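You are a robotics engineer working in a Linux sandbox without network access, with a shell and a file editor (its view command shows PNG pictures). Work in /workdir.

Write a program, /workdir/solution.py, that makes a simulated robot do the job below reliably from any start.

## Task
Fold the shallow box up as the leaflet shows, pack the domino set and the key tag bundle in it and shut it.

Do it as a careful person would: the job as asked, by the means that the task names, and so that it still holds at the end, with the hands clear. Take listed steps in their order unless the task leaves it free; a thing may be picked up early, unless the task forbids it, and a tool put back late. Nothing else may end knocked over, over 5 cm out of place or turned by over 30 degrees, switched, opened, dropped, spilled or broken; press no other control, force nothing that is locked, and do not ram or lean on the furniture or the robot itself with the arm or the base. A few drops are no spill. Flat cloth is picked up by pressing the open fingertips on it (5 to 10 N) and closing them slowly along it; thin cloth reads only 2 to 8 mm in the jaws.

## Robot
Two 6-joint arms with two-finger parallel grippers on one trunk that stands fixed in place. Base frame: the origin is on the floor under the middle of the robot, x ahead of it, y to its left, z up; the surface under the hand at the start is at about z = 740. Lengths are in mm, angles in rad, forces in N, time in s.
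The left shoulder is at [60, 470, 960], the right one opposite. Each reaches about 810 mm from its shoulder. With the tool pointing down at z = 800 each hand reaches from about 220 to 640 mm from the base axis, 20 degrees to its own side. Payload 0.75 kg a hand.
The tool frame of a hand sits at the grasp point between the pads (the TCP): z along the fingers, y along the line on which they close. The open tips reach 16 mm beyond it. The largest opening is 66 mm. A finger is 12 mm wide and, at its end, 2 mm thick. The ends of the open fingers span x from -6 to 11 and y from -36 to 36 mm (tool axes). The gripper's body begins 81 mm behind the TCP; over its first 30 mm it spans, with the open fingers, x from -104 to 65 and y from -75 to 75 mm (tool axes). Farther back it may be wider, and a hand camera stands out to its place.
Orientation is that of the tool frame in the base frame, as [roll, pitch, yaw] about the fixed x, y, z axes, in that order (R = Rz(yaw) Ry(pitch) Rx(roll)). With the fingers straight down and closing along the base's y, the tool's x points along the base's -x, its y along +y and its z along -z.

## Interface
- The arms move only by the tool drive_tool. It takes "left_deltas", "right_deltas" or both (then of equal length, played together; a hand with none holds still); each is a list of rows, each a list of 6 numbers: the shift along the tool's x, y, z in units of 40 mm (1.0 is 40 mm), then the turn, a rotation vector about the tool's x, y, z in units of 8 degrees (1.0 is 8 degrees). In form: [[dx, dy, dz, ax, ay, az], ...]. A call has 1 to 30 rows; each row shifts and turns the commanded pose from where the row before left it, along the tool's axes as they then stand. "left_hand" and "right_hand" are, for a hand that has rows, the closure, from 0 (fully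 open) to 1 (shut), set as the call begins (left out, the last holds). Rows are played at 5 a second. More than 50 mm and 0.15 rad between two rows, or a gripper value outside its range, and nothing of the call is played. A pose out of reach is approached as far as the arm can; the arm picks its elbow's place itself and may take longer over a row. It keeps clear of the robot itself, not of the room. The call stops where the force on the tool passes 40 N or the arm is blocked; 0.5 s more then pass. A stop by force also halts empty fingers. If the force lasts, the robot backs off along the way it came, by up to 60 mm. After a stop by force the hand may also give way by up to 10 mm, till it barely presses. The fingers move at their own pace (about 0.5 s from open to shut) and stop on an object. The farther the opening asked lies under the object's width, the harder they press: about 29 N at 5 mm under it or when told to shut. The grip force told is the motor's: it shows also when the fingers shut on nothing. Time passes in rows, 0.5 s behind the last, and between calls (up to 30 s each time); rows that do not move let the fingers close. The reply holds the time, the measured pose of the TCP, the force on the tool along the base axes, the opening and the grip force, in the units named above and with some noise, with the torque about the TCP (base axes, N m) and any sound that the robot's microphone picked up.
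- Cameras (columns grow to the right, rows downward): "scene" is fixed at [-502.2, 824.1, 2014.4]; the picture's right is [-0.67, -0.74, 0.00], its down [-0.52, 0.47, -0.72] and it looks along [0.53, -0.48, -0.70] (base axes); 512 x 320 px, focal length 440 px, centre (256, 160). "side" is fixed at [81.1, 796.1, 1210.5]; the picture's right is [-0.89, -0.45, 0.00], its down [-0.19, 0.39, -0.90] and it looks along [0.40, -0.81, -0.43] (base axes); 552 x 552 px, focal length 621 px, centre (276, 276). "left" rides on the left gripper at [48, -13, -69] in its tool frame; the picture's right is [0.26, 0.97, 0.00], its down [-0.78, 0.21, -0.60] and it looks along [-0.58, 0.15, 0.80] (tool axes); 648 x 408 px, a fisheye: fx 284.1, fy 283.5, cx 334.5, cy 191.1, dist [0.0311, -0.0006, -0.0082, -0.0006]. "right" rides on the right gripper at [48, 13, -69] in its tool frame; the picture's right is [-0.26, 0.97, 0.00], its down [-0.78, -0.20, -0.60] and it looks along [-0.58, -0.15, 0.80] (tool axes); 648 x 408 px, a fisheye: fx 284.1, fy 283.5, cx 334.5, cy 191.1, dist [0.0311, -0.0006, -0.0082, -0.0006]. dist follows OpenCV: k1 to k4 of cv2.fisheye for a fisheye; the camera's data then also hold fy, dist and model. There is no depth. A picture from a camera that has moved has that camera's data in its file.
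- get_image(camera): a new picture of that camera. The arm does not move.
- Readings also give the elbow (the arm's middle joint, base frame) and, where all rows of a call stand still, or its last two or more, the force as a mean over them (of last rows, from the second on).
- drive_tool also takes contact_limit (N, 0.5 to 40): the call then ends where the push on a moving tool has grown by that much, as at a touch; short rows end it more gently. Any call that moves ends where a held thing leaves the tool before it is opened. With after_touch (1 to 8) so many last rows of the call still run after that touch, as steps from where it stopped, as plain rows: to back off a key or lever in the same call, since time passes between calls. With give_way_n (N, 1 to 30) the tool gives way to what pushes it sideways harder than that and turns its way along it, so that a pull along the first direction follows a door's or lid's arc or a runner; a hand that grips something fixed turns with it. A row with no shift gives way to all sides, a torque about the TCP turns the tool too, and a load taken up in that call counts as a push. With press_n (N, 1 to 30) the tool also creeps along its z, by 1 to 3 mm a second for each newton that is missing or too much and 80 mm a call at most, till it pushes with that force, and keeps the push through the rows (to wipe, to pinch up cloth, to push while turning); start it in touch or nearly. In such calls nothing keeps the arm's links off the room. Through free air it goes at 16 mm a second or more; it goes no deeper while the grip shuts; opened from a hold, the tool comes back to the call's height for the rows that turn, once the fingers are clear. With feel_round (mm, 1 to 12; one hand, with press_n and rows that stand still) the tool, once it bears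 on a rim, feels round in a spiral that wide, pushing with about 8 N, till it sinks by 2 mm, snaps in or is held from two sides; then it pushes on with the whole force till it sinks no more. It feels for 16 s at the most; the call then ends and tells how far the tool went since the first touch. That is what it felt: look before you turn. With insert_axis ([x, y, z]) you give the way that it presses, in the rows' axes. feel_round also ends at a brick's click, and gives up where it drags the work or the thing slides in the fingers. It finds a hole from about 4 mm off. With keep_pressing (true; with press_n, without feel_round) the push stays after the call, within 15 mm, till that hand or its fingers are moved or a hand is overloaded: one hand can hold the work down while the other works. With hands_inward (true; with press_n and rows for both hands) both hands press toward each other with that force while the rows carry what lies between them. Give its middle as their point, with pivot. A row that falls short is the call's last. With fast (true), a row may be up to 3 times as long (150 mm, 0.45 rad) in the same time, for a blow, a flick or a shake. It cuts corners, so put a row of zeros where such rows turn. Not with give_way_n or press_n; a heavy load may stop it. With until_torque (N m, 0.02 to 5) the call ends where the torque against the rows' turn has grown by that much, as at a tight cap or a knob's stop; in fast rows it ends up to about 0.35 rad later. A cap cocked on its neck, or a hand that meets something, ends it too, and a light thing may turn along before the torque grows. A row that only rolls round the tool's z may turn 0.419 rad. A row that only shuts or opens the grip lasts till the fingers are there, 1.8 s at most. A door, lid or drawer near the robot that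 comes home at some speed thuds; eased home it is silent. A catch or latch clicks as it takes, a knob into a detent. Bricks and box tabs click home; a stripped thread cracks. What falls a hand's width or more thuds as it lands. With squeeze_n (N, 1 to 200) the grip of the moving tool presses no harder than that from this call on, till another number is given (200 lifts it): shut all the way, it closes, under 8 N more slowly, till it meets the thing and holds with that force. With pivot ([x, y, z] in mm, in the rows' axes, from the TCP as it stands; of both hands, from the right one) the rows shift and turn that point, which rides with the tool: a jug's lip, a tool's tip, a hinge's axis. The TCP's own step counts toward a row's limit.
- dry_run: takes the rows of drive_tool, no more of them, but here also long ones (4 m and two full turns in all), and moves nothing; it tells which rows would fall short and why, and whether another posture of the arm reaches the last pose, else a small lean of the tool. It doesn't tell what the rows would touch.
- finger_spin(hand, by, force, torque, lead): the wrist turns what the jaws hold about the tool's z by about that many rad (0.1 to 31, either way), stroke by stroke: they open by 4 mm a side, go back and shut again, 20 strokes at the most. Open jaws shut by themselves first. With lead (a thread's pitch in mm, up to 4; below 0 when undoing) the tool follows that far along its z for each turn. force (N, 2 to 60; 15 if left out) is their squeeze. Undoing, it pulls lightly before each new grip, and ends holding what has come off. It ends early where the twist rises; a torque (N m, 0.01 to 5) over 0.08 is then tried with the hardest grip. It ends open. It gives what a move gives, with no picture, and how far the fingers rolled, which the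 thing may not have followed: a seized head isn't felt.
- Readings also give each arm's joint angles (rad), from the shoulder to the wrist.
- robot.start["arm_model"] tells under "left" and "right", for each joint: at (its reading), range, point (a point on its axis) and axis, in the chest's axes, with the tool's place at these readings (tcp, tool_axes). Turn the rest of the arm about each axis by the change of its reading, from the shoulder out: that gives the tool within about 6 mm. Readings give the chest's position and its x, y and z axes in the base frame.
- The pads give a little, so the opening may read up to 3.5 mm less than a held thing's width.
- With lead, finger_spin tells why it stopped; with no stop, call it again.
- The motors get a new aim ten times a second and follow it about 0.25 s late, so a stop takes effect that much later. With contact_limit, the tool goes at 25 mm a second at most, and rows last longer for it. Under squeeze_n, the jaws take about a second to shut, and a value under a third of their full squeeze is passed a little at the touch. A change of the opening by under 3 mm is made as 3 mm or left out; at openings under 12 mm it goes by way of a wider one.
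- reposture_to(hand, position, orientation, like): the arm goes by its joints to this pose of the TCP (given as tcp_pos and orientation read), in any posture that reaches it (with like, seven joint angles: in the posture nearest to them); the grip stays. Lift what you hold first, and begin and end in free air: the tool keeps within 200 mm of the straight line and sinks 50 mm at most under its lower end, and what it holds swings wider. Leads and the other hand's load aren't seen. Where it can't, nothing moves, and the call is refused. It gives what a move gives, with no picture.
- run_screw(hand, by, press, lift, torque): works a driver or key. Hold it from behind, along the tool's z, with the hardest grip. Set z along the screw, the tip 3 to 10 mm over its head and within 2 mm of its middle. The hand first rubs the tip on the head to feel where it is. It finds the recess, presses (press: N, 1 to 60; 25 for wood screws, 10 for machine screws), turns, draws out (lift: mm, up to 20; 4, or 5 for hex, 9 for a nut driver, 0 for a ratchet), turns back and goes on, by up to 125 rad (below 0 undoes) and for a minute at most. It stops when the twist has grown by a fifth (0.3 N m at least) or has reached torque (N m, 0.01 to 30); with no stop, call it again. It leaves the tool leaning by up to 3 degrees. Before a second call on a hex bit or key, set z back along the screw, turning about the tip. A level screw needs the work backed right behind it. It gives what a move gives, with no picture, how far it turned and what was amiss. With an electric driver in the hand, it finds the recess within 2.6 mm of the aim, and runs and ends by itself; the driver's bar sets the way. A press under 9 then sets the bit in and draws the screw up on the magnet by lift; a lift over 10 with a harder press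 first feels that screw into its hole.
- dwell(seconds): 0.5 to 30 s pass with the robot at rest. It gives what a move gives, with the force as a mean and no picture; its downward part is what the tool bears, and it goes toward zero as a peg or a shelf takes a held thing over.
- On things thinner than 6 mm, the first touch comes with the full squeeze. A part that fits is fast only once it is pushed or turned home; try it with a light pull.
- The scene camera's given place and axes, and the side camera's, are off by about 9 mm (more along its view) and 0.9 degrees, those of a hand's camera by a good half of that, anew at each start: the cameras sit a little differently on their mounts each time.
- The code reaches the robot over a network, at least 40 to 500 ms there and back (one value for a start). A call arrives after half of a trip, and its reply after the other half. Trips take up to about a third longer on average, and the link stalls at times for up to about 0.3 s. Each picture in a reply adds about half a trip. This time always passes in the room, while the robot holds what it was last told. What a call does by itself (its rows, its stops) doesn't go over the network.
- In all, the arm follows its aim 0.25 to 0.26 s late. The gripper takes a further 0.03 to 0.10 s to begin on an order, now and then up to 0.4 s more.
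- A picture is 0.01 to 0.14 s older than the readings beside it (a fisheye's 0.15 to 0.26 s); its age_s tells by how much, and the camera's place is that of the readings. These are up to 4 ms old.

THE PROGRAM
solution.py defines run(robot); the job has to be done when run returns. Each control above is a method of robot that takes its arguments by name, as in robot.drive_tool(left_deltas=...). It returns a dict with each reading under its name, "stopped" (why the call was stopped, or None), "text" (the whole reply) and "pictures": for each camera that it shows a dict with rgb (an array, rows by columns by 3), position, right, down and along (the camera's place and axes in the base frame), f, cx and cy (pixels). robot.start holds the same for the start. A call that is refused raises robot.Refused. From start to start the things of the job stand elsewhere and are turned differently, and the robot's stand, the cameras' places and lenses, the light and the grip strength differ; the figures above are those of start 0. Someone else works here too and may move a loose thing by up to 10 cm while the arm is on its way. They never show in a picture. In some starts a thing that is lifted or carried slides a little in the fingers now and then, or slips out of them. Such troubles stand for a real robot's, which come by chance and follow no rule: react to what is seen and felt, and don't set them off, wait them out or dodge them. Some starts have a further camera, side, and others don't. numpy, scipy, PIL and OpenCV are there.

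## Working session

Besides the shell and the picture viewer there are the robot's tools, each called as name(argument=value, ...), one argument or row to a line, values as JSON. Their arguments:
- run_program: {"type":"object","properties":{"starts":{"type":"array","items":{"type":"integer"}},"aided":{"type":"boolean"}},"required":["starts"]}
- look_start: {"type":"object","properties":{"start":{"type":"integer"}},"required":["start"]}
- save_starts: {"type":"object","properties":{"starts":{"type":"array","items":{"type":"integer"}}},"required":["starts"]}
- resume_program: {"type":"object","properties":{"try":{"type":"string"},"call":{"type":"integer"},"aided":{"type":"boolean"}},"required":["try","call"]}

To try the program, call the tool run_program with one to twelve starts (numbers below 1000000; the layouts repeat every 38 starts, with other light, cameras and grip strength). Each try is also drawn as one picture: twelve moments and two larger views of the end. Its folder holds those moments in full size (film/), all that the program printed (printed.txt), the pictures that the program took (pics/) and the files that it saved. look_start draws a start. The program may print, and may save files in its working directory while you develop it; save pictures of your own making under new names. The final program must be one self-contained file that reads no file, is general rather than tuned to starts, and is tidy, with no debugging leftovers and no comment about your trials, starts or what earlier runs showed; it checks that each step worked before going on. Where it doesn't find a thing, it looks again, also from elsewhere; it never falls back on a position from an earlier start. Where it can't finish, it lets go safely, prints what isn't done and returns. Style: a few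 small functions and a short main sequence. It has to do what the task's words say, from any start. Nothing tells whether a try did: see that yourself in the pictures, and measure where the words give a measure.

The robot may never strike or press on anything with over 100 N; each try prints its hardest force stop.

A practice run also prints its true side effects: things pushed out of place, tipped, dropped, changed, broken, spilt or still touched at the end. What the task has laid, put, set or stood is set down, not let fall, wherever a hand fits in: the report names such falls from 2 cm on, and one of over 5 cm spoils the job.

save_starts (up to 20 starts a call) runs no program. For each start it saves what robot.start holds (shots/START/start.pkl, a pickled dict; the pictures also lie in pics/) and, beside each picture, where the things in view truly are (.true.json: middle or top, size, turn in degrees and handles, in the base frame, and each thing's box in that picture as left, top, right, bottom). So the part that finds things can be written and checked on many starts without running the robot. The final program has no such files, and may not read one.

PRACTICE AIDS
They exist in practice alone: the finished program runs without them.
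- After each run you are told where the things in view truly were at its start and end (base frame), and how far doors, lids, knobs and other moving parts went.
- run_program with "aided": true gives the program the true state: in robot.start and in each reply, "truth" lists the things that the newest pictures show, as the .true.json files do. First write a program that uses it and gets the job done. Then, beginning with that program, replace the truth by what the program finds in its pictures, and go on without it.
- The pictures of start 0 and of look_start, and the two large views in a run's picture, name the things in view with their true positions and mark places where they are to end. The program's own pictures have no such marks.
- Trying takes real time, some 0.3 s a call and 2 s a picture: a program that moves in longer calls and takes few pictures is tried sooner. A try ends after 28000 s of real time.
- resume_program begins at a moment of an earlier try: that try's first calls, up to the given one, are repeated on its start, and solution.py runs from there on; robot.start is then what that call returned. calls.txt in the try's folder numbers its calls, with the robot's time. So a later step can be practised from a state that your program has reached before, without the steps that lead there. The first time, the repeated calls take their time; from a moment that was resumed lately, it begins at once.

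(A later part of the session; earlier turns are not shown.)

View /workdir/v/left0.png

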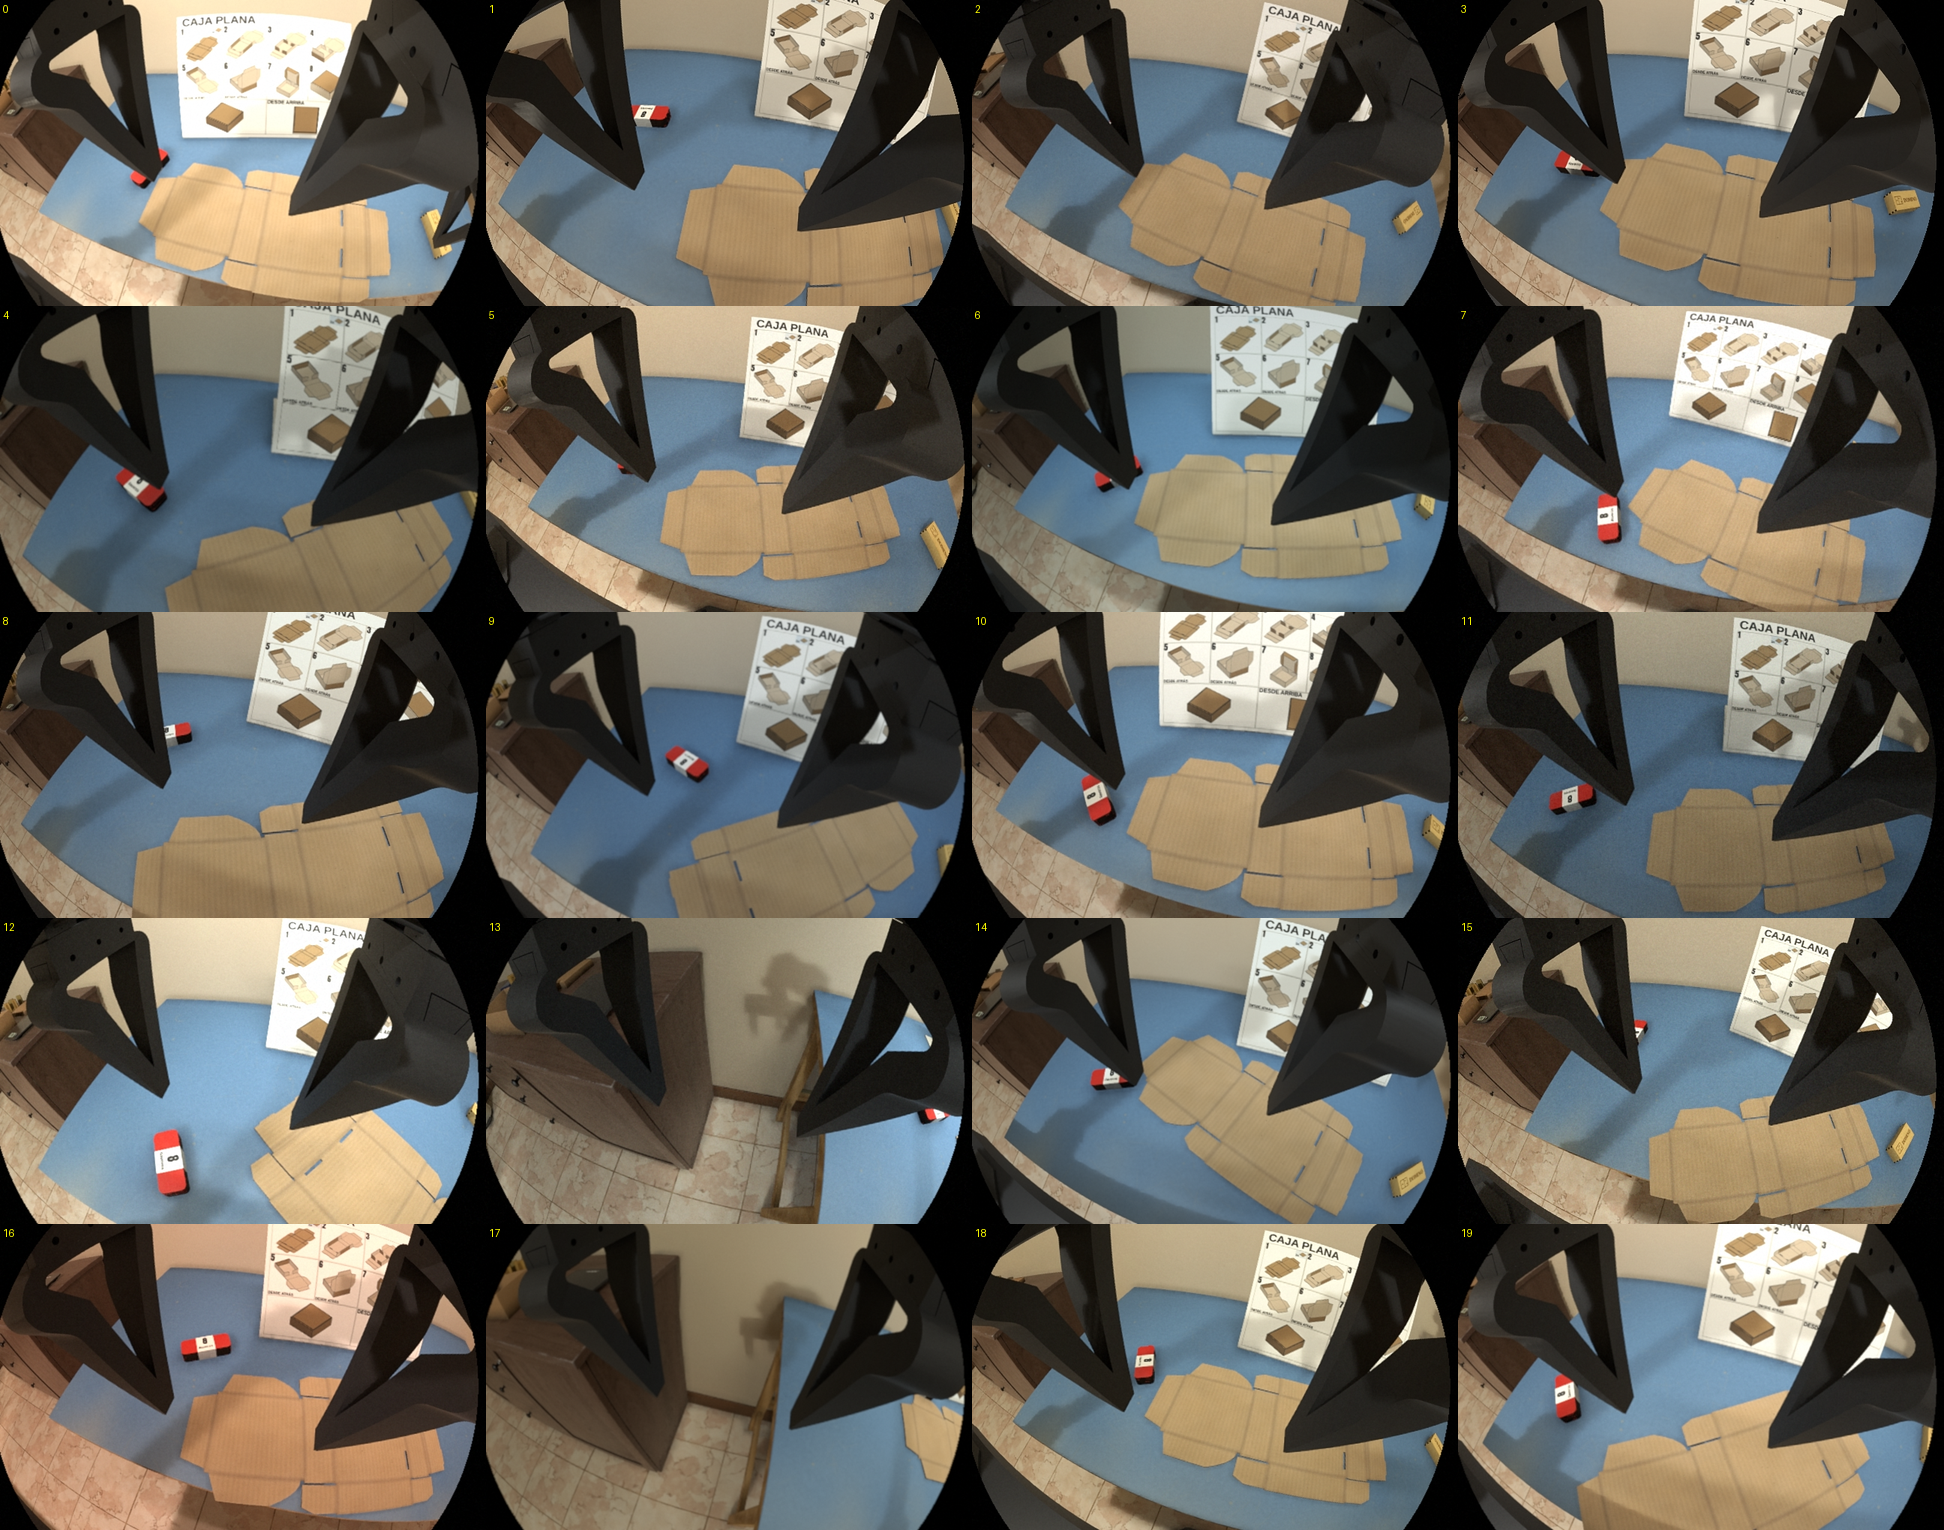

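View /workdir/v/scene0.png

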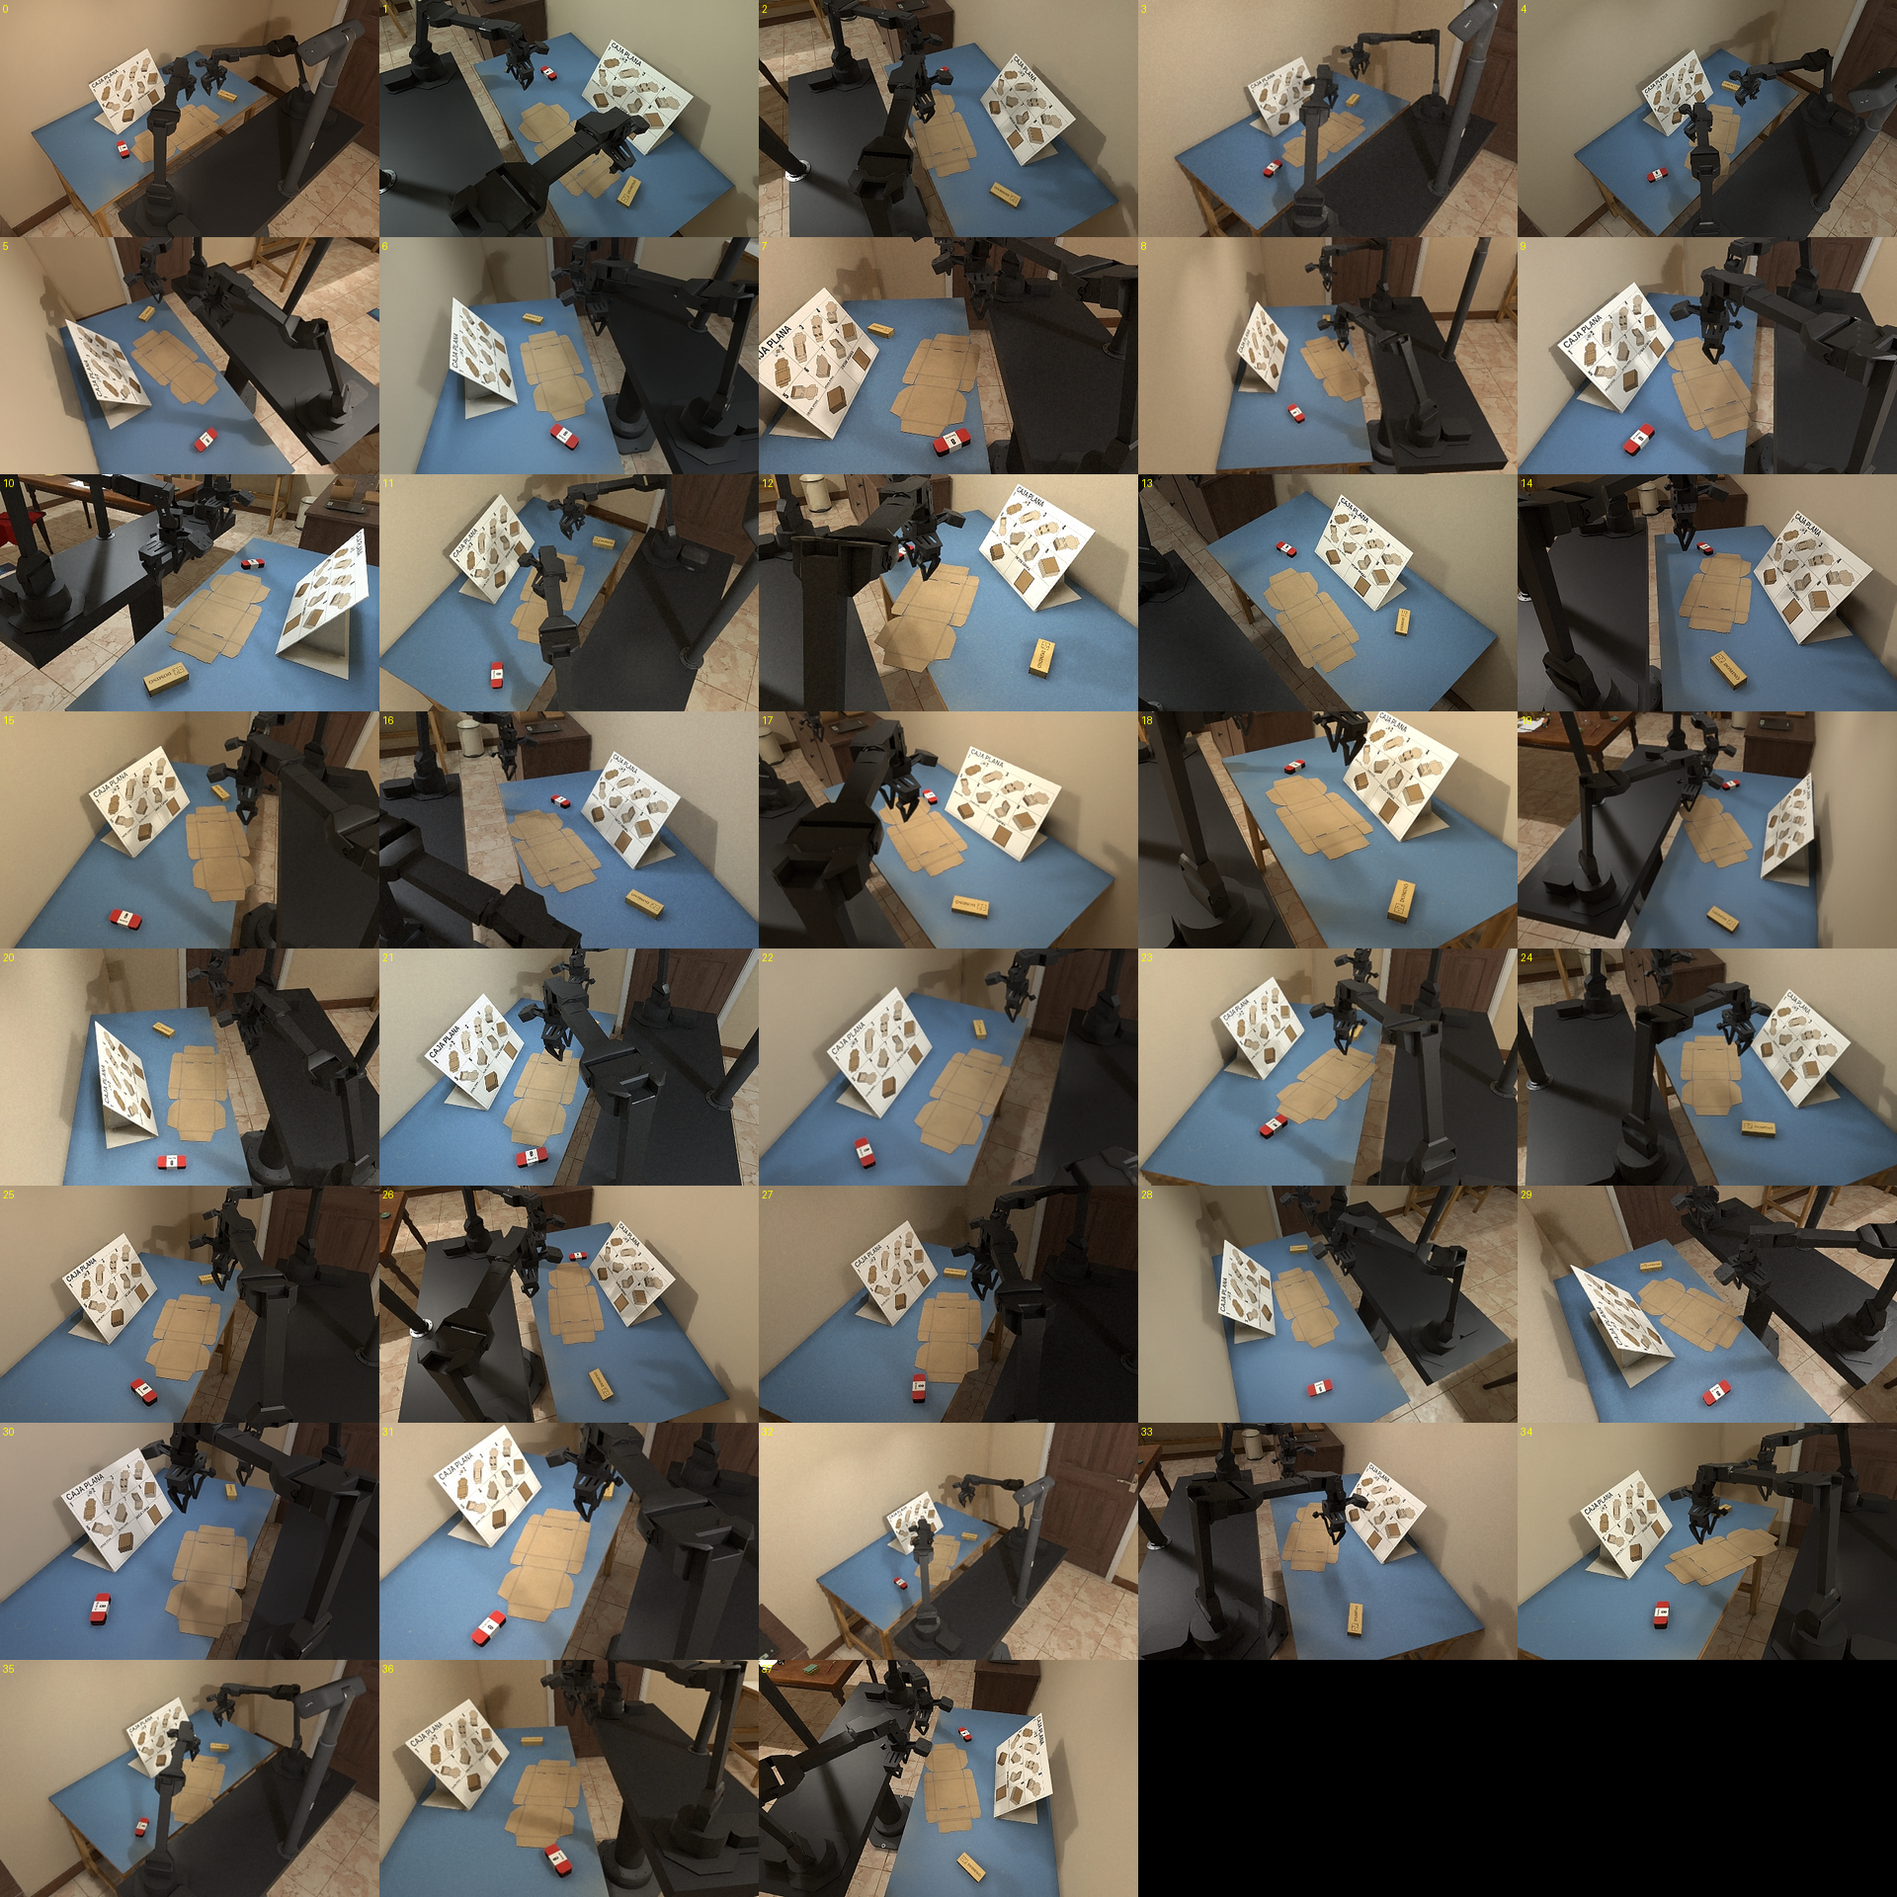

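```bash
cd /workdir; python3 -c "import mujoco" ; which gcc g++ cc; python3 -c "import matplotlib"; python3 -c "import numba"; python3 - <<'E'
import pickle,numpy as np
for s in range(38):
    d=pickle.load(open(f'shots/{s}/start.pkl','rb'))
    p=d['pictures']
    print(s,d['left_tcp_pos'],d['left_orientation'],d['right_tcp_pos'],d['right_orientation'],d['chest position'][2],'sc',p['scene']['position'].round(),p['scene']['f'],'si',p['side']['position'].round(),p['side']['f'],p['left']['f'],p['left']['cx'],p['left']['rgb'].shape[0]) if s%3==1 else None
E
cat > solution.py <<'E'
import numpy as np, time, os
from scipy.spatial.transform import Rotation as Rot
def show(r):
    print({k:v for k,v in r.items() if k not in('pictures','text','truth','arm_model')}, list(r.get('pictures',{}).keys()))
def run(robot):
    print(os.getcwd(), os.listdir('.'), [a for a in dir(robot) if not a.startswith('_')])
    t=time.time()
    r=robot.drive_tool(left_deltas=[[0,0,0,0,0,0]]*2); print(r['text']); show(r); print(time.time()-t)
    for i in range(3):
        r=robot.drive_tool(left_deltas=[[0,0,0,0,0,0]]*2); print(r['t'],r['left_tcp_pos'],r['left_orientation'],r['left_force'])
    r=robot.drive_tool(left_deltas=[[-1,0,0,0,0,0]]*2+[[0,0,1,0,0,0]]*2);print(r['t'],r['left_tcp_pos'],r['left_orientation'],r['left_force'])
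    for i in range(3):
        r=robot.drive_tool(left_deltas=[[0,0,0,0,0,0]]*2); print(r['t'],r['left_tcp_pos'],r['left_orientation'],r['left_force'])
    for i in range(6):
        r=robot.drive_tool(left_deltas=[[0,0,0.05,0,0,0]]); print(r['t'],r['left_tcp_pos'],r['left_orientation'],r['left_force'])
    for i in range(6):
        r=robot.drive_tool(left_deltas=[[0,0,-0.05,0,0,0]]); print(r['t'],r['left_tcp_pos'],r['left_orientation'],r['left_force'])
    r=robot.dry_run(left_deltas=[[-10,0,0,0,0,0]]); print(r['text'])
    r=robot.drive_tool(left_deltas=[[-0.6,-0.8,0,0,0,0]]*4, right_deltas=[[0,-1,0,0,0,0]]*4);print(r['t'],r['left_tcp_pos'],r['left_orientation'],r['left_force'])
    r=robot.get_image(camera='left'); print(r['text']); show(r); print([t['name'] for t in r['truth']] if isinstance(r['truth'],list) else r['truth'])
    r=robot.get_image(camera='side')
    print(time.time()-t)
E
```

```text
1 [348.7, 45.6, 990.0] [3.128, -0.011, 3.136] [422.1, -377.6, 987.8] [-3.138, -0.012, -3.14] 960.1 sc [ 159. -600. 1604.] 322.2 si [ 280. -948. 1111.] 656.9 284.1 334.5 408
4 [378.8, 173.6, 979.1] [3.131, -0.013, 3.14] [327.9, -127.8, 1015.5] [-3.13, -0.012, -3.136] 960.1 sc [-223.  813. 2186.] 439.6 si [ 206. -829. 1120.] 599.3 284.1 334.5 408
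7 [274.5, 89.2, 1059.0] [3.129, -0.009, 3.138] [345.6, -234.8, 1045.6] [-3.131, -0.01, -3.142] 960.0 sc [ 367.  724. 1402.] 370.3 si [  91. -834. 1078.] 524.2 284.1 334.5 408
10 [350.0, 38.4, 985.9] [3.128, -0.009, 3.136] [404.4, -320.1, 992.8] [-3.135, -0.01, -3.14] 960.0 sc [ 755. -768. 1349.] 363.5 si [  206. -1228.  1303.] 758.3 284.1 334.5 408
13 [416.9, 766.5, 982.7] [-3.133, -0.014, -3.138] [310.7, -732.6, 1055.2] [3.122, -0.019, 3.139] 959.9 sc [  36. -556. 1901.] 439.6 si [ -54. 1088. 1145.] 567.1 284.1 334.5 408
16 [374.0, 185.0, 997.1] [3.131, -0.01, 3.138] [316.7, -724.6, 989.6] [3.123, -0.021, 3.138] 959.9 sc [ 262. -954. 1543.] 439.6 si [ 180.  748. 1254.] 585.3 284.1 334.5 408
19 [329.7, 125.2, 996.4] [3.128, -0.01, 3.138] [326.7, -132.2, 1020.1] [-3.129, -0.01, -3.137] 960.1 sc [ 605. -990. 1715.] 402.4 si [  54. -804. 1290.] 638.7 284.1 334.5 408
22 [343.0, 695.0, 983.8] [-3.124, -0.022, -3.14] [372.9, -187.0, 1016.6] [-3.131, -0.01, -3.138] 959.9 sc [ 237.  769. 1677.] 436.4 si [  18. 1020. 1104.] 651.4 284.1 334.5 408
25 [273.8, 92.2, 1073.7] [3.126, -0.007, 3.138] [345.4, -235.1, 1034.2] [-3.131, -0.01, 3.141] 960.0 sc [  69.  928. 1598.] 439.6 si [  61. -802. 1209.] 629.8 284.1 334.5 408
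28 [336.4, 106.5, 1046.9] [3.128, -0.009, 3.136] [348.9, -230.4, 1055.2] [-3.131, -0.01, -3.14] 960.0 sc [ 617.  605. 1635.] 270.8 si [  40.  881. 1126.] 619.1 284.1 334.5 408
31 [322.7, 144.1, 1048.8] [3.128, -0.009, 3.138] [333.7, -112.8, 1020.3] [-3.129, -0.011, -3.138] 959.8 sc [ 164.  684. 1478.] 381.4 si [  75. -805. 1171.] 644.4 284.1 334.5 408
34 [432.7, 316.3, 998.9] [3.133, -0.014, 3.14] [342.5, -81.4, 982.4] [-3.128, -0.009, -3.136] 959.8 sc [  97. 1090. 1515.] 439.6 si [   9. -977. 1400.] 758.3 284.1 334.5 408
37 [346.0, 68.2, 1021.3] [3.128, -0.009, 3.136] [313.4, -161.7, 1033.7] [-3.131, -0.012, -3.138] 960.1 sc [ 558. -562. 1614.] 280.1 si [ 167. -836. 1137.] 590.4 284.1 334.5 408which: no gcc in (/usr/local/sbin:/usr/local/bin:/usr/sbin:/usr/bin:/sbin:/bin)
which: no g++ in (/usr/local/sbin:/usr/local/bin:/usr/sbin:/usr/bin:/sbin:/bin)
which: no cc in (/usr/local/sbin:/usr/local/bin:/usr/sbin:/usr/bin:/sbin:/bin)
Traceback (most recent call last):
  File "<string>", line 1, in <module>
    import matplotlib
ModuleNotFoundError: No module named 'matplotlib'
Traceback (most recent call last):
  File "<string>", line 1, in <module>
    import numba
ModuleNotFoundError: No module named 'numba'
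```

run_program(
  starts=[0],
  aided=true,
)

```text
start 0: the program ran to its end; ended at 21 s after 24 calls; force stops 0; side effects: none; picture: runs/003_start0/film.png
truly, at the start (base frame, mm): shallow box middle [425.0, 19.0, 741.0], turned -1.0 degrees; domino set middle [440.0, -317.0, 753.0], turned -164.0 degrees; shallow box inside top [425.0, 21.0, 743.0], turned -1.0 degrees; key tag bundle middle [505.0, 373.0, 752.0], turned 163.0 degrees; shallow box left front ear middle [321.0, -86.0, 741.0], turned to -0.0 degrees (shut 90.0, open 0.0); shallow box front wall middle [423.0, -87.0, 741.0], turned to -0.0 degrees (shut 90.0, open 0.0); shallow box wall top middle [422.0, -116.0, 741.0], turned to -0.0 degrees (shut 90.0, open 0.0); shallow box inner wall middle [421.0, -144.0, 741.0], turned to 0.0 degrees (shut 90.0, open 0.0); shallow box left side middle [323.0, 22.0, 741.0], turned to -0.0 degrees (shut 90.0, open 0.0); shallow box right front ear middle [524.0, -90.0, 741.0], turned to -0.0 degrees (shut 90.0, open 0.0); shallow box left back ear middle [326.0, 128.0, 741.0], turned to 0.0 degrees (shut 90.0, open 0.0); shallow box right side middle [527.0, 17.0, 741.0], turned to -0.0 degrees (shut 90.0, open 0.0); shallow box back wall middle [427.0, 126.0, 741.0], turned to -0.0 degrees (shut 90.0, open 0.0); shallow box left lid wing middle [339.0, 233.0, 741.0], turned to 0.0 degrees (shut 90.0, open 0.0); shallow box lid middle [430.0, 228.0, 741.0], turned to 0.0 degrees (shut 90.0, open 0.0); shallow box right back ear middle [529.0, 123.0, 741.0], turned to 0.0 degrees (shut 90.0, open 0.0)
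truly, at the end (base frame, mm): shallow box middle [425.0, 19.0, 741.0], turned -1.0 degrees; domino set middle [440.0, -317.0, 753.0], turned -164.0 degrees; shallow box inside top [425.0, 21.0, 743.0], turned -1.0 degrees; key tag bundle middle [505.0, 373.0, 752.0], turned 163.0 degrees; shallow box back wall middle [427.0, 126.0, 741.0], turned to -0.0 degrees (shut 90.0, open 0.0); shallow box right side middle [527.0, 17.0, 741.0], turned to -0.0 degrees (shut 90.0, open 0.0); shallow box right back ear middle [529.0, 123.0, 741.0], turned to 0.0 degrees (shut 90.0, open 0.0); shallow box inner wall middle [421.0, -144.0, 741.0], turned to 0.0 degrees (shut 90.0, open 0.0); shallow box left side middle [323.0, 22.0, 741.0], turned to -0.0 degrees (shut 90.0, open 0.0); shallow box left back ear middle [326.0, 128.0, 741.0], turned to 0.0 degrees (shut 90.0, open 0.0); shallow box left front ear middle [321.0, -86.0, 741.0], turned to -0.0 degrees (shut 90.0, open 0.0); shallow box wall top middle [422.0, -116.0, 741.0], turned to -0.0 degrees (shut 90.0, open 0.0); shallow box front wall middle [423.0, -87.0, 741.0], turned to -0.0 degrees (shut 90.0, open 0.0); shallow box lid middle [430.0, 228.0, 741.0], turned to 0.0 degrees (shut 90.0, open 0.0); shallow box right lid wing middle [521.0, 229.0, 741.0], turned to 0.0 degrees (shut 90.0, open 0.0); shallow box right front ear middle [524.0, -90.0, 741.0], turned to -0.0 degrees (shut 90.0, open 0.0)
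truly, parts that move: shallow box left front ear turns from 90 (shut) to 0 (open) degrees: -0 at the start, -0 to -0 on the way, -0 at the end; shallow box front wall turns from 90 (shut) to 0 (open) degrees: -0 at the start, -0 to -0 on the way, -0 at the end; shallow box wall top turns from 90 (shut) to 0 (open) degrees: -0 at the start, -0 to -0 on the way, -0 at the end; shallow box inner wall turns from 90 (shut) to 0 (open) degrees: 0 at the start, 0 to 0 on the way, 0 at the end; shallow box left side turns from 90 (shut) to 0 (open) degrees: -0 at the start, -0 to -0 on the way, -0 at the end; shallow box right front ear turns from 90 (shut) to 0 (open) degrees: -0 at the start, -0 to -0 on the way, -0 at the end; shallow box left back ear turns from 90 (shut) to 0 (open) degrees: 0 at the start, 0 to 0 on the way, 0 at the end; shallow box right side turns from 90 (shut) to 0 (open) degrees: -0 at the start, -0 to -0 on the way, -0 at the end
235.2], 'right_tcp_pos': [340.2, -88.9, 991.6], 'right_orientation': [-3.128, -0.01, -3.138], 'right_force': [-0.4, -0.7, -0.8], 'right_mean force': [-0.54, -0.83, -0.22], 'right_ft_torque': [0.05, -0.05, -0.03], 'right_width': 65.9, 'right_grip_force': 0.2, 'right_joint angles': [0.937, 0.422, 0.0, 1.21, 0.0, 1.529, 0.932], 'right_elbow': [165.0, -326.9, 1209.0], "left joints allow a turn about the tool's z of": [3.84, -2.094], 'chest position': [0.0, -0.1, 959.9], 'chest axes': [[1.0, 0.0, 0.0], [0.0, 1.0, 0.0], [0.0, 0.0, 1.0]]} []
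0.577643632888794
2.1 [327.5, 132.9, 1056.9] [3.13, -0.005, 3.14] [-0.1, 0.3, -0.6]
3.1 [327.5, 132.9, 1057.0] [3.13, -0.005, 3.14] [-1.0, 0.3, -0.4]
4.2 [327.5, 132.9, 1057.0] [3.13, -0.005, 3.14] [-0.1, 1.7, -0.2]
5.6 [410.0, 132.5, 981.5] [3.135, -0.002, -3.14] [0.3, -0.6, 0.3]
6.7 [410.1, 132.6, 980.4] [3.135, -0.004, -3.14] [0.5, 0.2, 0.5]
7.8 [410.1, 132.6, 980.1] [3.135, -0.004, -3.14] [-0.2, -0.4, 0.6]
8.8 [410.1, 132.6, 979.9] [3.135, -0.004, -3.14] [-1.4, -0.6, 0.6]
9.6 [410.0, 132.5, 978.9] [3.135, -0.004, -3.14] [0.0, -0.8, 1.5]
10.5 [410.4, 132.4, 976.6] [3.136, -0.002, -3.14] [0.7, -0.5, 1.5]
11.3 [409.5, 132.9, 973.0] [3.133, -0.003, -3.14] [-0.4, -0.6, 1.3]
12.2 [409.4, 133.1, 971.0] [3.133, -0.003, -3.14] [0.2, -1.0, 1.5]
13.1 [409.2, 132.9, 969.8] [3.133, -0.003, -3.14] [0.4, 0.3, 1.4]
14.0 [409.1, 133.1, 968.0] [3.133, -0.003, -3.14] [1.1, -0.3, 0.3]
14.9 [408.8, 132.8, 967.9] [3.133, -0.003, -3.142] [0.0, -0.7, -0.6]
15.7 [408.5, 133.2, 967.8] [3.131, -0.007, 3.142] [-0.2, -0.4, -0.3]
16.6 [407.3, 134.2, 967.9] [3.126, -0.01, -3.142] [-1.0, 0.7, -1.3]
17.4 [407.3, 134.0, 970.0] [3.126, -0.012, -3.142] [-1.4, 1.8, -1.3]
18.5 [407.1, 134.2, 970.3] [3.124, -0.012, -3.142] [-1.7, 0.8, -0.7]
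19.4 [406.8, 134.6, 971.3] [3.122, -0.014, 3.141] [-0.3, 0.7, -0.6]
left hand would fall short: row 1 (row 1: the arm is stretched; short by 298.0 mm and 0.0 rad; no clear posture reaches the last pose from here)
20.9 [455.4, 68.0, 975.6] [3.131, -0.005, 3.14] [-0.8, 1.5, 0.3]
taken
{'stopped': None, 'taken': ''} ['left']
['shallow box', 'domino set', 'shallow box inside', 'key tag bundle', 'shallow box back wall', 'shallow box right side', 'shallow box right back ear', 'shallow box inner wall', 'shallow box left side', 'shallow box left back ear', 'shallow box left front ear', 'shallow box wall top', 'shallow box front wall', 'shallow box lid', 'shallow box right lid wing', 'shallow box right front ear']
13.08301591873169
```

```bash
cd /workdir; python3 -c "import mujoco; print(mujoco.__version__)"; python3 -c "
import importlib.metadata as m
print(sorted((d.metadata['Name'],d.version) for d in m.distributions()))"; ls -R runs | head -40; head -c 2500 runs/003_start0/printed.txt; cat runs/003_start0/calls.txt | head -5
```

```text
3.10.0
[('PyOpenGL', '3.1.10'), ('absl-py', '2.2.2'), ('etils', '1.12.0'), ('fsspec', '2024.12.0'), ('glfw', '2.10.0'), ('importlib_resources', '6.4.4'), ('mujoco', '3.10.0'), ('numpy', '2.3.5'), ('opencv-python-headless', '4.12.0.88'), ('pillow', '12.3.0'), ('scipy', '1.16.1'), ('typing_extensions', '4.15.0'), ('zipp', '3.21.0')]
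runs:
003_start0

runs/003_start0:
calls.txt
film
film.png
pics
printed.txt
solution.py

runs/003_start0/film:
00_0s.png
01_0s.png
02_6s.png
03_6s.png
04_6s.png
05_11s.png
06_11s.png
07_17s.png
08_17s.png
09_17s.png
10_21s.png
11_21s.png

runs/003_start0/pics:
000_left.json
000_left.png
000_right.json
000_right.png
000_scene.json
000_scene.png
000_side.json
000_side.png
026_left.json
026_left.png
027_side.json
027_side.png
/workdir/runs/003_start0 ['.link', 'solution.py', 'printed.txt', 'pics'] ['Refused', 'start']
t: 1.0
left_tcp_pos: [327.5, 132.9, 1056.8]
left_orientation: [3.13, -0.005, 3.14]
left_force: [-1.0, 1.0, -0.9]
left_mean force: [-0.62, 0.69, -0.59]
left_ft_torque: [-0.05, -0.06, 0.01]
left_width: 65.9
left_grip_force: 0.1
left_joint angles: [0.901, 0.257, 0.0, 1.243, -0.002, 1.656, 0.899]
left_elbow: [142.9, 365.0, 1235.2]
right_tcp_pos: [340.2, -88.9, 991.6]
right_orientation: [-3.128, -0.01, -3.138]
right_force: [-0.4, -0.7, -0.8]
right_mean force: [-0.54, -0.83, -0.22]
right_ft_torque: [0.05, -0.05, -0.03]
right_width: 65.9
right_grip_force: 0.2
right_joint angles: [0.937, 0.422, 0.0, 1.21, 0.0, 1.529, 0.932]
right_elbow: [165.0, -326.9, 1209.0]
left joints allow a turn about the tool's z of: [3.84, -2.094]
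chest position: [0.0, -0.1, 959.9]
chest axes: [[1.0, 0.0, 0.0], [0.0, 1.0, 0.0], [0.0, 0.0, 1.0]]
{'stopped': None, 't': 1.0, 'left_tcp_pos': [327.5, 132.9, 1056.8], 'left_orientation': [3.13, -0.005, 3.14], 'left_force': [-1.0, 1.0, -0.9], 'left_mean force': [-0.62, 0.69, -0.59], 'left_ft_torque': [-0.05, -0.06, 0.01], 'left_width': 65.9, 'left_grip_force': 0.1, 'left_joint angles': [0.901, 0.257, 0.0, 1.243, -0.002, 1.656, 0.899], 'left_elbow': [142.9, 365.0, 1235.2], 'right_tcp_pos': [340.2, -88.9, 991.6], 'right_orientation': [-3.128, -0.01, -3.138], 'right_force': [-0.4, -0.7, -0.8], 'right_mean force': [-0.54, -0.83, -0.22], 'right_ft_torque': [0.05, -0.05, -0.03], 'right_width': 65.9, 'right_grip_force': 0.2, 'right_joint angles': [0.937, 0.422, 0.0, 1.21, 0.0, 1.529, 0.932], 'right_elbow': [165.0, -326.9, 1209.0], "left joints allow a turn about the tool's z of": [3.84, -2.094], 'chest position': [0.0, -0.1, 959.9], 'chest axes': [[1.0, 0.0, 0.0], [0.0, 1.0, 0.0], [0.0, 0.0, 1.0]]} []
0.577643632888794
2.1 [327.5, 132.9, 1056.9] [3.13, -0.005, 3.14] [-0.1, 0.3, -0.6]
3.1 [327.5, 132.9, 1057.0] [3.13, -0.005, 3.14] [-1.0, 0.3, -0.4]
4.2 [327.5, 132.9, 1057.0] [3.13, -0.005, 3.14] [-0.1, 1.7, -0.2]
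5.6 [410.0, 132.5, 981.5] [3.135, -0.002, -3.14] [0.3, -0.6, 0.3]
6.7 [410.1, 132.6, 980.4] [3.135, -0.004, -3.14] [0.5, 0.2, 0.5]
7.8 [410.1, 132.6, 980.1] [3.135, -0.004, -3.14] [-0.2, -0.4, 0.6]
8.8 [410.1, 132.6, 979.9] [3.135, -0.004, -3.14] [-1.4, -0.6, 0.6]
9.6 [410.0, 132.5, 978.9] [3.135, -0.004, -3.14] [0.0, -0.8, 1.5]
10.5 [410.4, 132.4, 976.6] [3.136, -0.002, -3.14] [0.7, -0.5, 1.5]
11.3 [409.5, 132.9, 973.0] [3.133, -0.003, -3.14] [-0.4, -01 1.0 s drive_tool
2 2.1 s drive_tool
3 3.1 s drive_tool
4 4.2 s drive_tool
5 5.6 s drive_tool
```

```bash
cd /workdir; mkdir -p dev; cat > dev/lib0.py <<'E'
import numpy as np, pickle, os, time
from scipy.spatial.transform import Rotation as Rot
rad=np.radians
def rv(v): return Rot.from_rotvec(v).as_matrix()
def lg(R): return Rot.from_matrix(R).as_rotvec()
def Rz(a): return rv([0,0,rad(a)])
DOWN=np.diag([-1.,1,-1])
def ori(az=0,tilt=0,yaw=0):
    """tool turned by yaw about vertical, then fingers tilted toward azimuth az"""
    a=rad(az); return rv(rad(tilt)*np.array([np.sin(a),-np.cos(a),0]))@Rz(yaw)@DOWN
class Bot:
    def __init__(s,robot,state=None):
        s.r=robot; s.last=robot.start; s.log=[]; s.n=0
        s.cmd={h:s.meas(h) for h in('left','right')}
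        if state: s.cmd=state
    def meas(s,h):
        return np.array(s.last[h+'_tcp_pos']),Rot.from_euler('xyz',s.last[h+'_orientation']).as_matrix()
    def rows(s,h,wps,n):
        p,R=s.cmd[h]; out=[]
        for (p1,R1),k in zip(wps,n):
            p1=np.array(p1,float); R1=R if R1 is None else R1
            w=lg(R.T@R1)/k; d=(p1-p)/k
            for i in range(k):
                out.append([*(R.T@d/40),*(np.degrees(w)/8)]); R=R@rv(w); p=p+d
        return [[float(x) for x in r] for r in out],(p,R)
    def go(s,left=None,right=None,step=40,turn=7,hold=0,grip={},**kw):
        w={h:(v if isinstance(v,list) else [v]) for h,v in(('left',left),('right',right)) if v is not None}
        m=max(len(v) for v in w.values()); n=np.ones(m,int)
        for h,v in w.items():
            v+= [v[-1]]*(m-len(v)); p,R=s.cmd[h]
            for i,(p1,R1) in enumerate(v):
                R1=R if R1 is None else R1
                n[i]=max(n[i],np.ceil(np.linalg.norm(p1-p)/step),np.ceil(np.degrees(np.linalg.norm(lg(R.T@R1)))/turn)); p,R=np.array(p1,float),R1
        rows={}
        for h,v in w.items():
            rows[h],s.cmd[h]=s.rows(h,v,n); rows[h]+=[[0.]*6]*hold
        for i in range(0,n.sum()+hold,30):
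            a={h+'_deltas':r[i:i+30] for h,r in rows.items()}
            a.update({h+'_hand':g for h,g in grip.items()})
            s.last=s.r.drive_tool(**a,**kw); s.rec()
            if s.last['stopped']:
                print('STOP',s.n,s.last['stopped'])
                for h in w: s.cmd[h]=s.meas(h)
                break
        return s.last
    def rec(s,**k):
        s.n+=1
        s.log.append(dict(n=s.n,cmd=dict(s.cmd),r={k:v for k,v in s.last.items() if k not in('pictures','arm_model')},**k))
    def pic(s,cam,tag=''):
        r=s.r.get_image(camera=cam); s.rec(pic=r['pictures'][cam],cam=cam,tag=tag,truth=r.get('truth')); return r
    def save(s): pickle.dump(s.log,open('log.pkl','wb'))
    def say(s,h,tag=''):
        p,R=s.meas(h); print(tag,s.n,h[0],'p',p,'c-m',(s.cmd[h][0]-p).round(1),np.degrees(lg(s.cmd[h][1]@R.T)).round(1),'F',s.last[h+'_force'],'w',s.last[h+'_width'])
E
cat > dev/e1.py <<'E'
def run(robot):
    b=Bot(robot)
    try:
        b.go(left=([270,430,1000],ori(0,0,26.6)),right=([350,-330,1000],ori()),hold=2); b.pic('side','g0')
        b.go(left=([270,430,1000],ori(0,0,116.6)),hold=2); b.pic('side','g1')
        b.go(left=([270,430,1000],ori(0,0,116.6)),hold=4,grip={'left':1}); b.pic('side','g2')
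        b.go(left=([270,430,1000],ori(0,0,26.6)),hold=2); b.pic('side','g3'); b.pic('left','g3')
        for p,R in [([400,230,900],ori()),([400,150,850],ori(-45,20,-45)),([420,20,900],ori(-45,20,0)),([420,-50,880],ori(-60,35,-60)),([420,50,820],ori(-60,45,-60)),([420,100,800],ori(-60,45,-150)),([450,100,850],ori(-60,30,30)),([600,60,950],ori(-30,40,0)),([620,-40,920],ori(-30,40,0))]:
            b.go(left=(p,R),hold=2,grip={'left':0}); b.pic('left'); b.say('left')
        b.go(left=([350,330,1000],ori()))
        for p,R in [([400,-150,900],ori()),([400,-100,850],ori(45,20,45)),([420,-20,900],ori(45,20,0)),([420,50,880],ori(60,35,60)),([420,-50,820],ori(60,45,60)),([420,-100,800],ori(60,45,150)),([450,-100,850],ori(60,30,-30))]:
            b.go(right=(p,R),hold=2); b.pic('right'); b.say('right')
        b.go(right=([450,-230,790],ori(30,20,30)),hold=4,grip={'right':1})
        for z in list(range(770,715,-5))+[730,745,760,775]:
            b.go(right=([450,-230,z],None),hold=2); b.say('right')
    finally: b.save()
E
cat dev/lib0.py dev/e1.py > solution.py
```

```text
(no output)
```

run_program(
  starts=[0],
)

```text
start 0: the program ran to its end; ended at 87 s after 58 calls; force stops 9, the hardest at 55 N; side effects: none; picture: runs/004_start0/film.png
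truly, at the start (base frame, mm): shallow box middle [425.0, 19.0, 741.0], turned -1.0 degrees; domino set middle [440.0, -317.0, 753.0], turned -164.0 degrees; shallow box inside top [425.0, 21.0, 743.0], turned -1.0 degrees; key tag bundle middle [505.0, 373.0, 752.0], turned 163.0 degrees; shallow box left front ear middle [321.0, -86.0, 741.0], turned to -0.0 degrees (shut 90.0, open 0.0); shallow box front wall middle [423.0, -87.0, 741.0], turned to -0.0 degrees (shut 90.0, open 0.0); shallow box wall top middle [422.0, -116.0, 741.0], turned to -0.0 degrees (shut 90.0, open 0.0); shallow box inner wall middle [421.0, -144.0, 741.0], turned to 0.0 degrees (shut 90.0, open 0.0); shallow box left side middle [323.0, 22.0, 741.0], turned to -0.0 degrees (shut 90.0, open 0.0); shallow box right front ear middle [524.0, -90.0, 741.0], turned to -0.0 degrees (shut 90.0, open 0.0); shallow box left back ear middle [326.0, 128.0, 741.0], turned to 0.0 degrees (shut 90.0, open 0.0); shallow box right side middle [527.0, 17.0, 741.0], turned to -0.0 degrees (shut 90.0, open 0.0); shallow box back wall middle [427.0, 126.0, 741.0], turned to -0.0 degrees (shut 90.0, open 0.0); shallow box left lid wing middle [339.0, 233.0, 741.0], turned to 0.0 degrees (shut 90.0, open 0.0); shallow box lid middle [430.0, 228.0, 741.0], turned to 0.0 degrees (shut 90.0, open 0.0); shallow box right back ear middle [529.0, 123.0, 741.0], turned to 0.0 degrees (shut 90.0, open 0.0)
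truly, at the end (base frame, mm): shallow box middle [425.0, 19.0, 741.0], turned -1.0 degrees; domino set middle [440.0, -317.0, 753.0], turned -164.0 degrees; shallow box inside top [425.0, 21.0, 743.0], turned -1.0 degrees; key tag bundle middle [505.0, 373.0, 752.0], turned 163.0 degrees; shallow box inner wall middle [421.0, -144.0, 741.0], turned to 0.0 degrees (shut 90.0, open 0.0); shallow box wall top middle [422.0, -116.0, 741.0], turned to -0.0 degrees (shut 90.0, open 0.0); shallow box front wall middle [423.0, -87.0, 741.0], turned to -0.0 degrees (shut 90.0, open 0.0); shallow box right front ear middle [524.0, -90.0, 741.0], turned to -0.0 degrees (shut 90.0, open 0.0); shallow box left front ear middle [321.0, -86.0, 741.0], turned to -0.0 degrees (shut 90.0, open 0.0); shallow box right side middle [527.0, 17.0, 741.0], turned to -0.0 degrees (shut 90.0, open 0.0); shallow box left side middle [323.0, 22.0, 741.0], turned to -0.0 degrees (shut 90.0, open 0.0); shallow box left lid wing middle [339.0, 233.0, 741.0], turned to 0.0 degrees (shut 90.0, open 0.0); shallow box lid flap middle [432.0, 324.0, 741.0], turned to 0.0 degrees (shut 90.0, open 0.0); shallow box lid middle [430.0, 228.0, 741.0], turned to 0.0 degrees (shut 90.0, open 0.0); shallow box back wall middle [427.0, 126.0, 741.0], turned to -0.0 degrees (shut 90.0, open 0.0); shallow box left back ear middle [326.0, 128.0, 741.0], turned to 0.0 degrees (shut 90.0, open 0.0)
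truly, parts that move: shallow box left front ear turns from 90 (shut) to 0 (open) degrees: -0 at the start, -0 to -0 on the way, -0 at the end; shallow box front wall turns from 90 (shut) to 0 (open) degrees: -0 at the start, -0 to -0 on the way, -0 at the end; shallow box wall top turns from 90 (shut) to 0 (open) degrees: -0 at the start, -0 to -0 on the way, -0 at the end; shallow box inner wall turns from 90 (shut) to 0 (open) degrees: 0 at the start, 0 to 0 on the way, 0 at the end; shallow box left side turns from 90 (shut) to 0 (open) degrees: -0 at the start, -0 to -0 on the way, -0 at the end; shallow box right front ear turns from 90 (shut) to 0 (open) degrees: -0 at the start, -0 to -0 on the way, -0 at the end; shallow box left back ear turns from 90 (shut) to 0 (open) degrees: 0 at the start, 0 to 0 on the way, 0 at the end; shallow box right side turns from 90 (shut) to 0 (open) degrees: -0 at the start, -0 to -0 on the way, -0 at the end
-12.9 -21.3  24.2] F [-8.4, -13.3, 28.6] w 0.0
STOP 48 stopped in row 3 (right hand): the force on the tool passed its limit at 46 N (the readings are from after the stop); the commanded pose is now the measured one
 48 r p [ 381.9 -192.3  757.3] c-m [0. 0. 0.] [0. 0. 0.] F [-0.1, 0.2, 0.4] w 0.0
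STOP 49 stopped in row 3 (right hand): the force on the tool passed its limit at 44 N (the readings are from after the stop); the commanded pose is now the measured one
 49 r p [ 391.  -196.6  755.7] c-m [0. 0. 0.] [0. 0. 0.] F [-0.6, -2.1, 7.0] w 0.0
STOP 50 stopped in row 3 (right hand): the force on the tool passed its limit at 43 N (the readings are from after the stop); the commanded pose is now the measured one
 50 r p [ 393.8 -196.1  755.6] c-m [0. 0. 0.] [0. 0. 0.] F [-0.9, -1.9, 4.5] w 0.0
STOP 51 stopped in row 3 (right hand): the force on the tool passed its limit at 46 N (the readings are from after the stop); the commanded pose is now the measured one
 51 r p [ 395.5 -196.1  755.6] c-m [0. 0. 0.] [0. 0. 0.] F [-1.9, -2.2, 8.5] w 0.0
STOP 52 stopped in row 3 (right hand): the force on the tool passed its limit at 47 N (the readings are from after the stop); the commanded pose is now the measured one
 52 r p [ 396.8 -196.3  755.7] c-m [0. 0. 0.] [0. 0. 0.] F [-2.1, -3.5, 8.9] w 0.0
STOP 53 stopped in row 3 (right hand): the force on the tool passed its limit at 45 N (the readings are from after the stop); the commanded pose is now the measured one
 53 r p [ 397.4 -196.5  755.8] c-m [0. 0. 0.] [0. 0. 0.] F [-0.1, -2.4, 7.9] w 0.0
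STOP 54 stopped in row 3 (right hand): the force on the tool passed its limit at 47 N (the readings are from after the stop); the commanded pose is now the measured one
 54 r p [ 398.5 -196.3  755.8] c-m [0. 0. 0.] [0. 0. 0.] F [-1.7, -1.7, 8.5] w 0.0
STOP 55 stopped in row 3 (right hand): the force on the tool passed its limit at 55 N (the readings are from after the stop); the commanded pose is now the measured one
 55 r p [ 399.6 -196.6  755.9] c-m [0. 0. 0.] [0. 0. 0.] F [-1.8, -1.7, 8.1] w 0.0
STOP 56 stopped in row 4 (right hand): the force on the tool passed its limit at 40 N (the readings are from after the stop); the commanded pose is now the measured one
 56 r p [ 416.8 -201.9  755.9] c-m [0. 0. 0.] [0. 0. 0.] F [-0.5, -2.4, 6.3] w 0.0
 57 r p [ 449.1 -229.8  762. ] c-m [ 0.9 -0.2 -2. ] [0.1 0.4 0.4] F [-3.3, -0.6, 0.9] w 0.0
 58 r p [ 445.  -231.3  764.1] c-m [ 5.   1.3 10.9] [ 0.5 -1.   0.1] F [0.5, 0.2, -1.4] w 0.0
```

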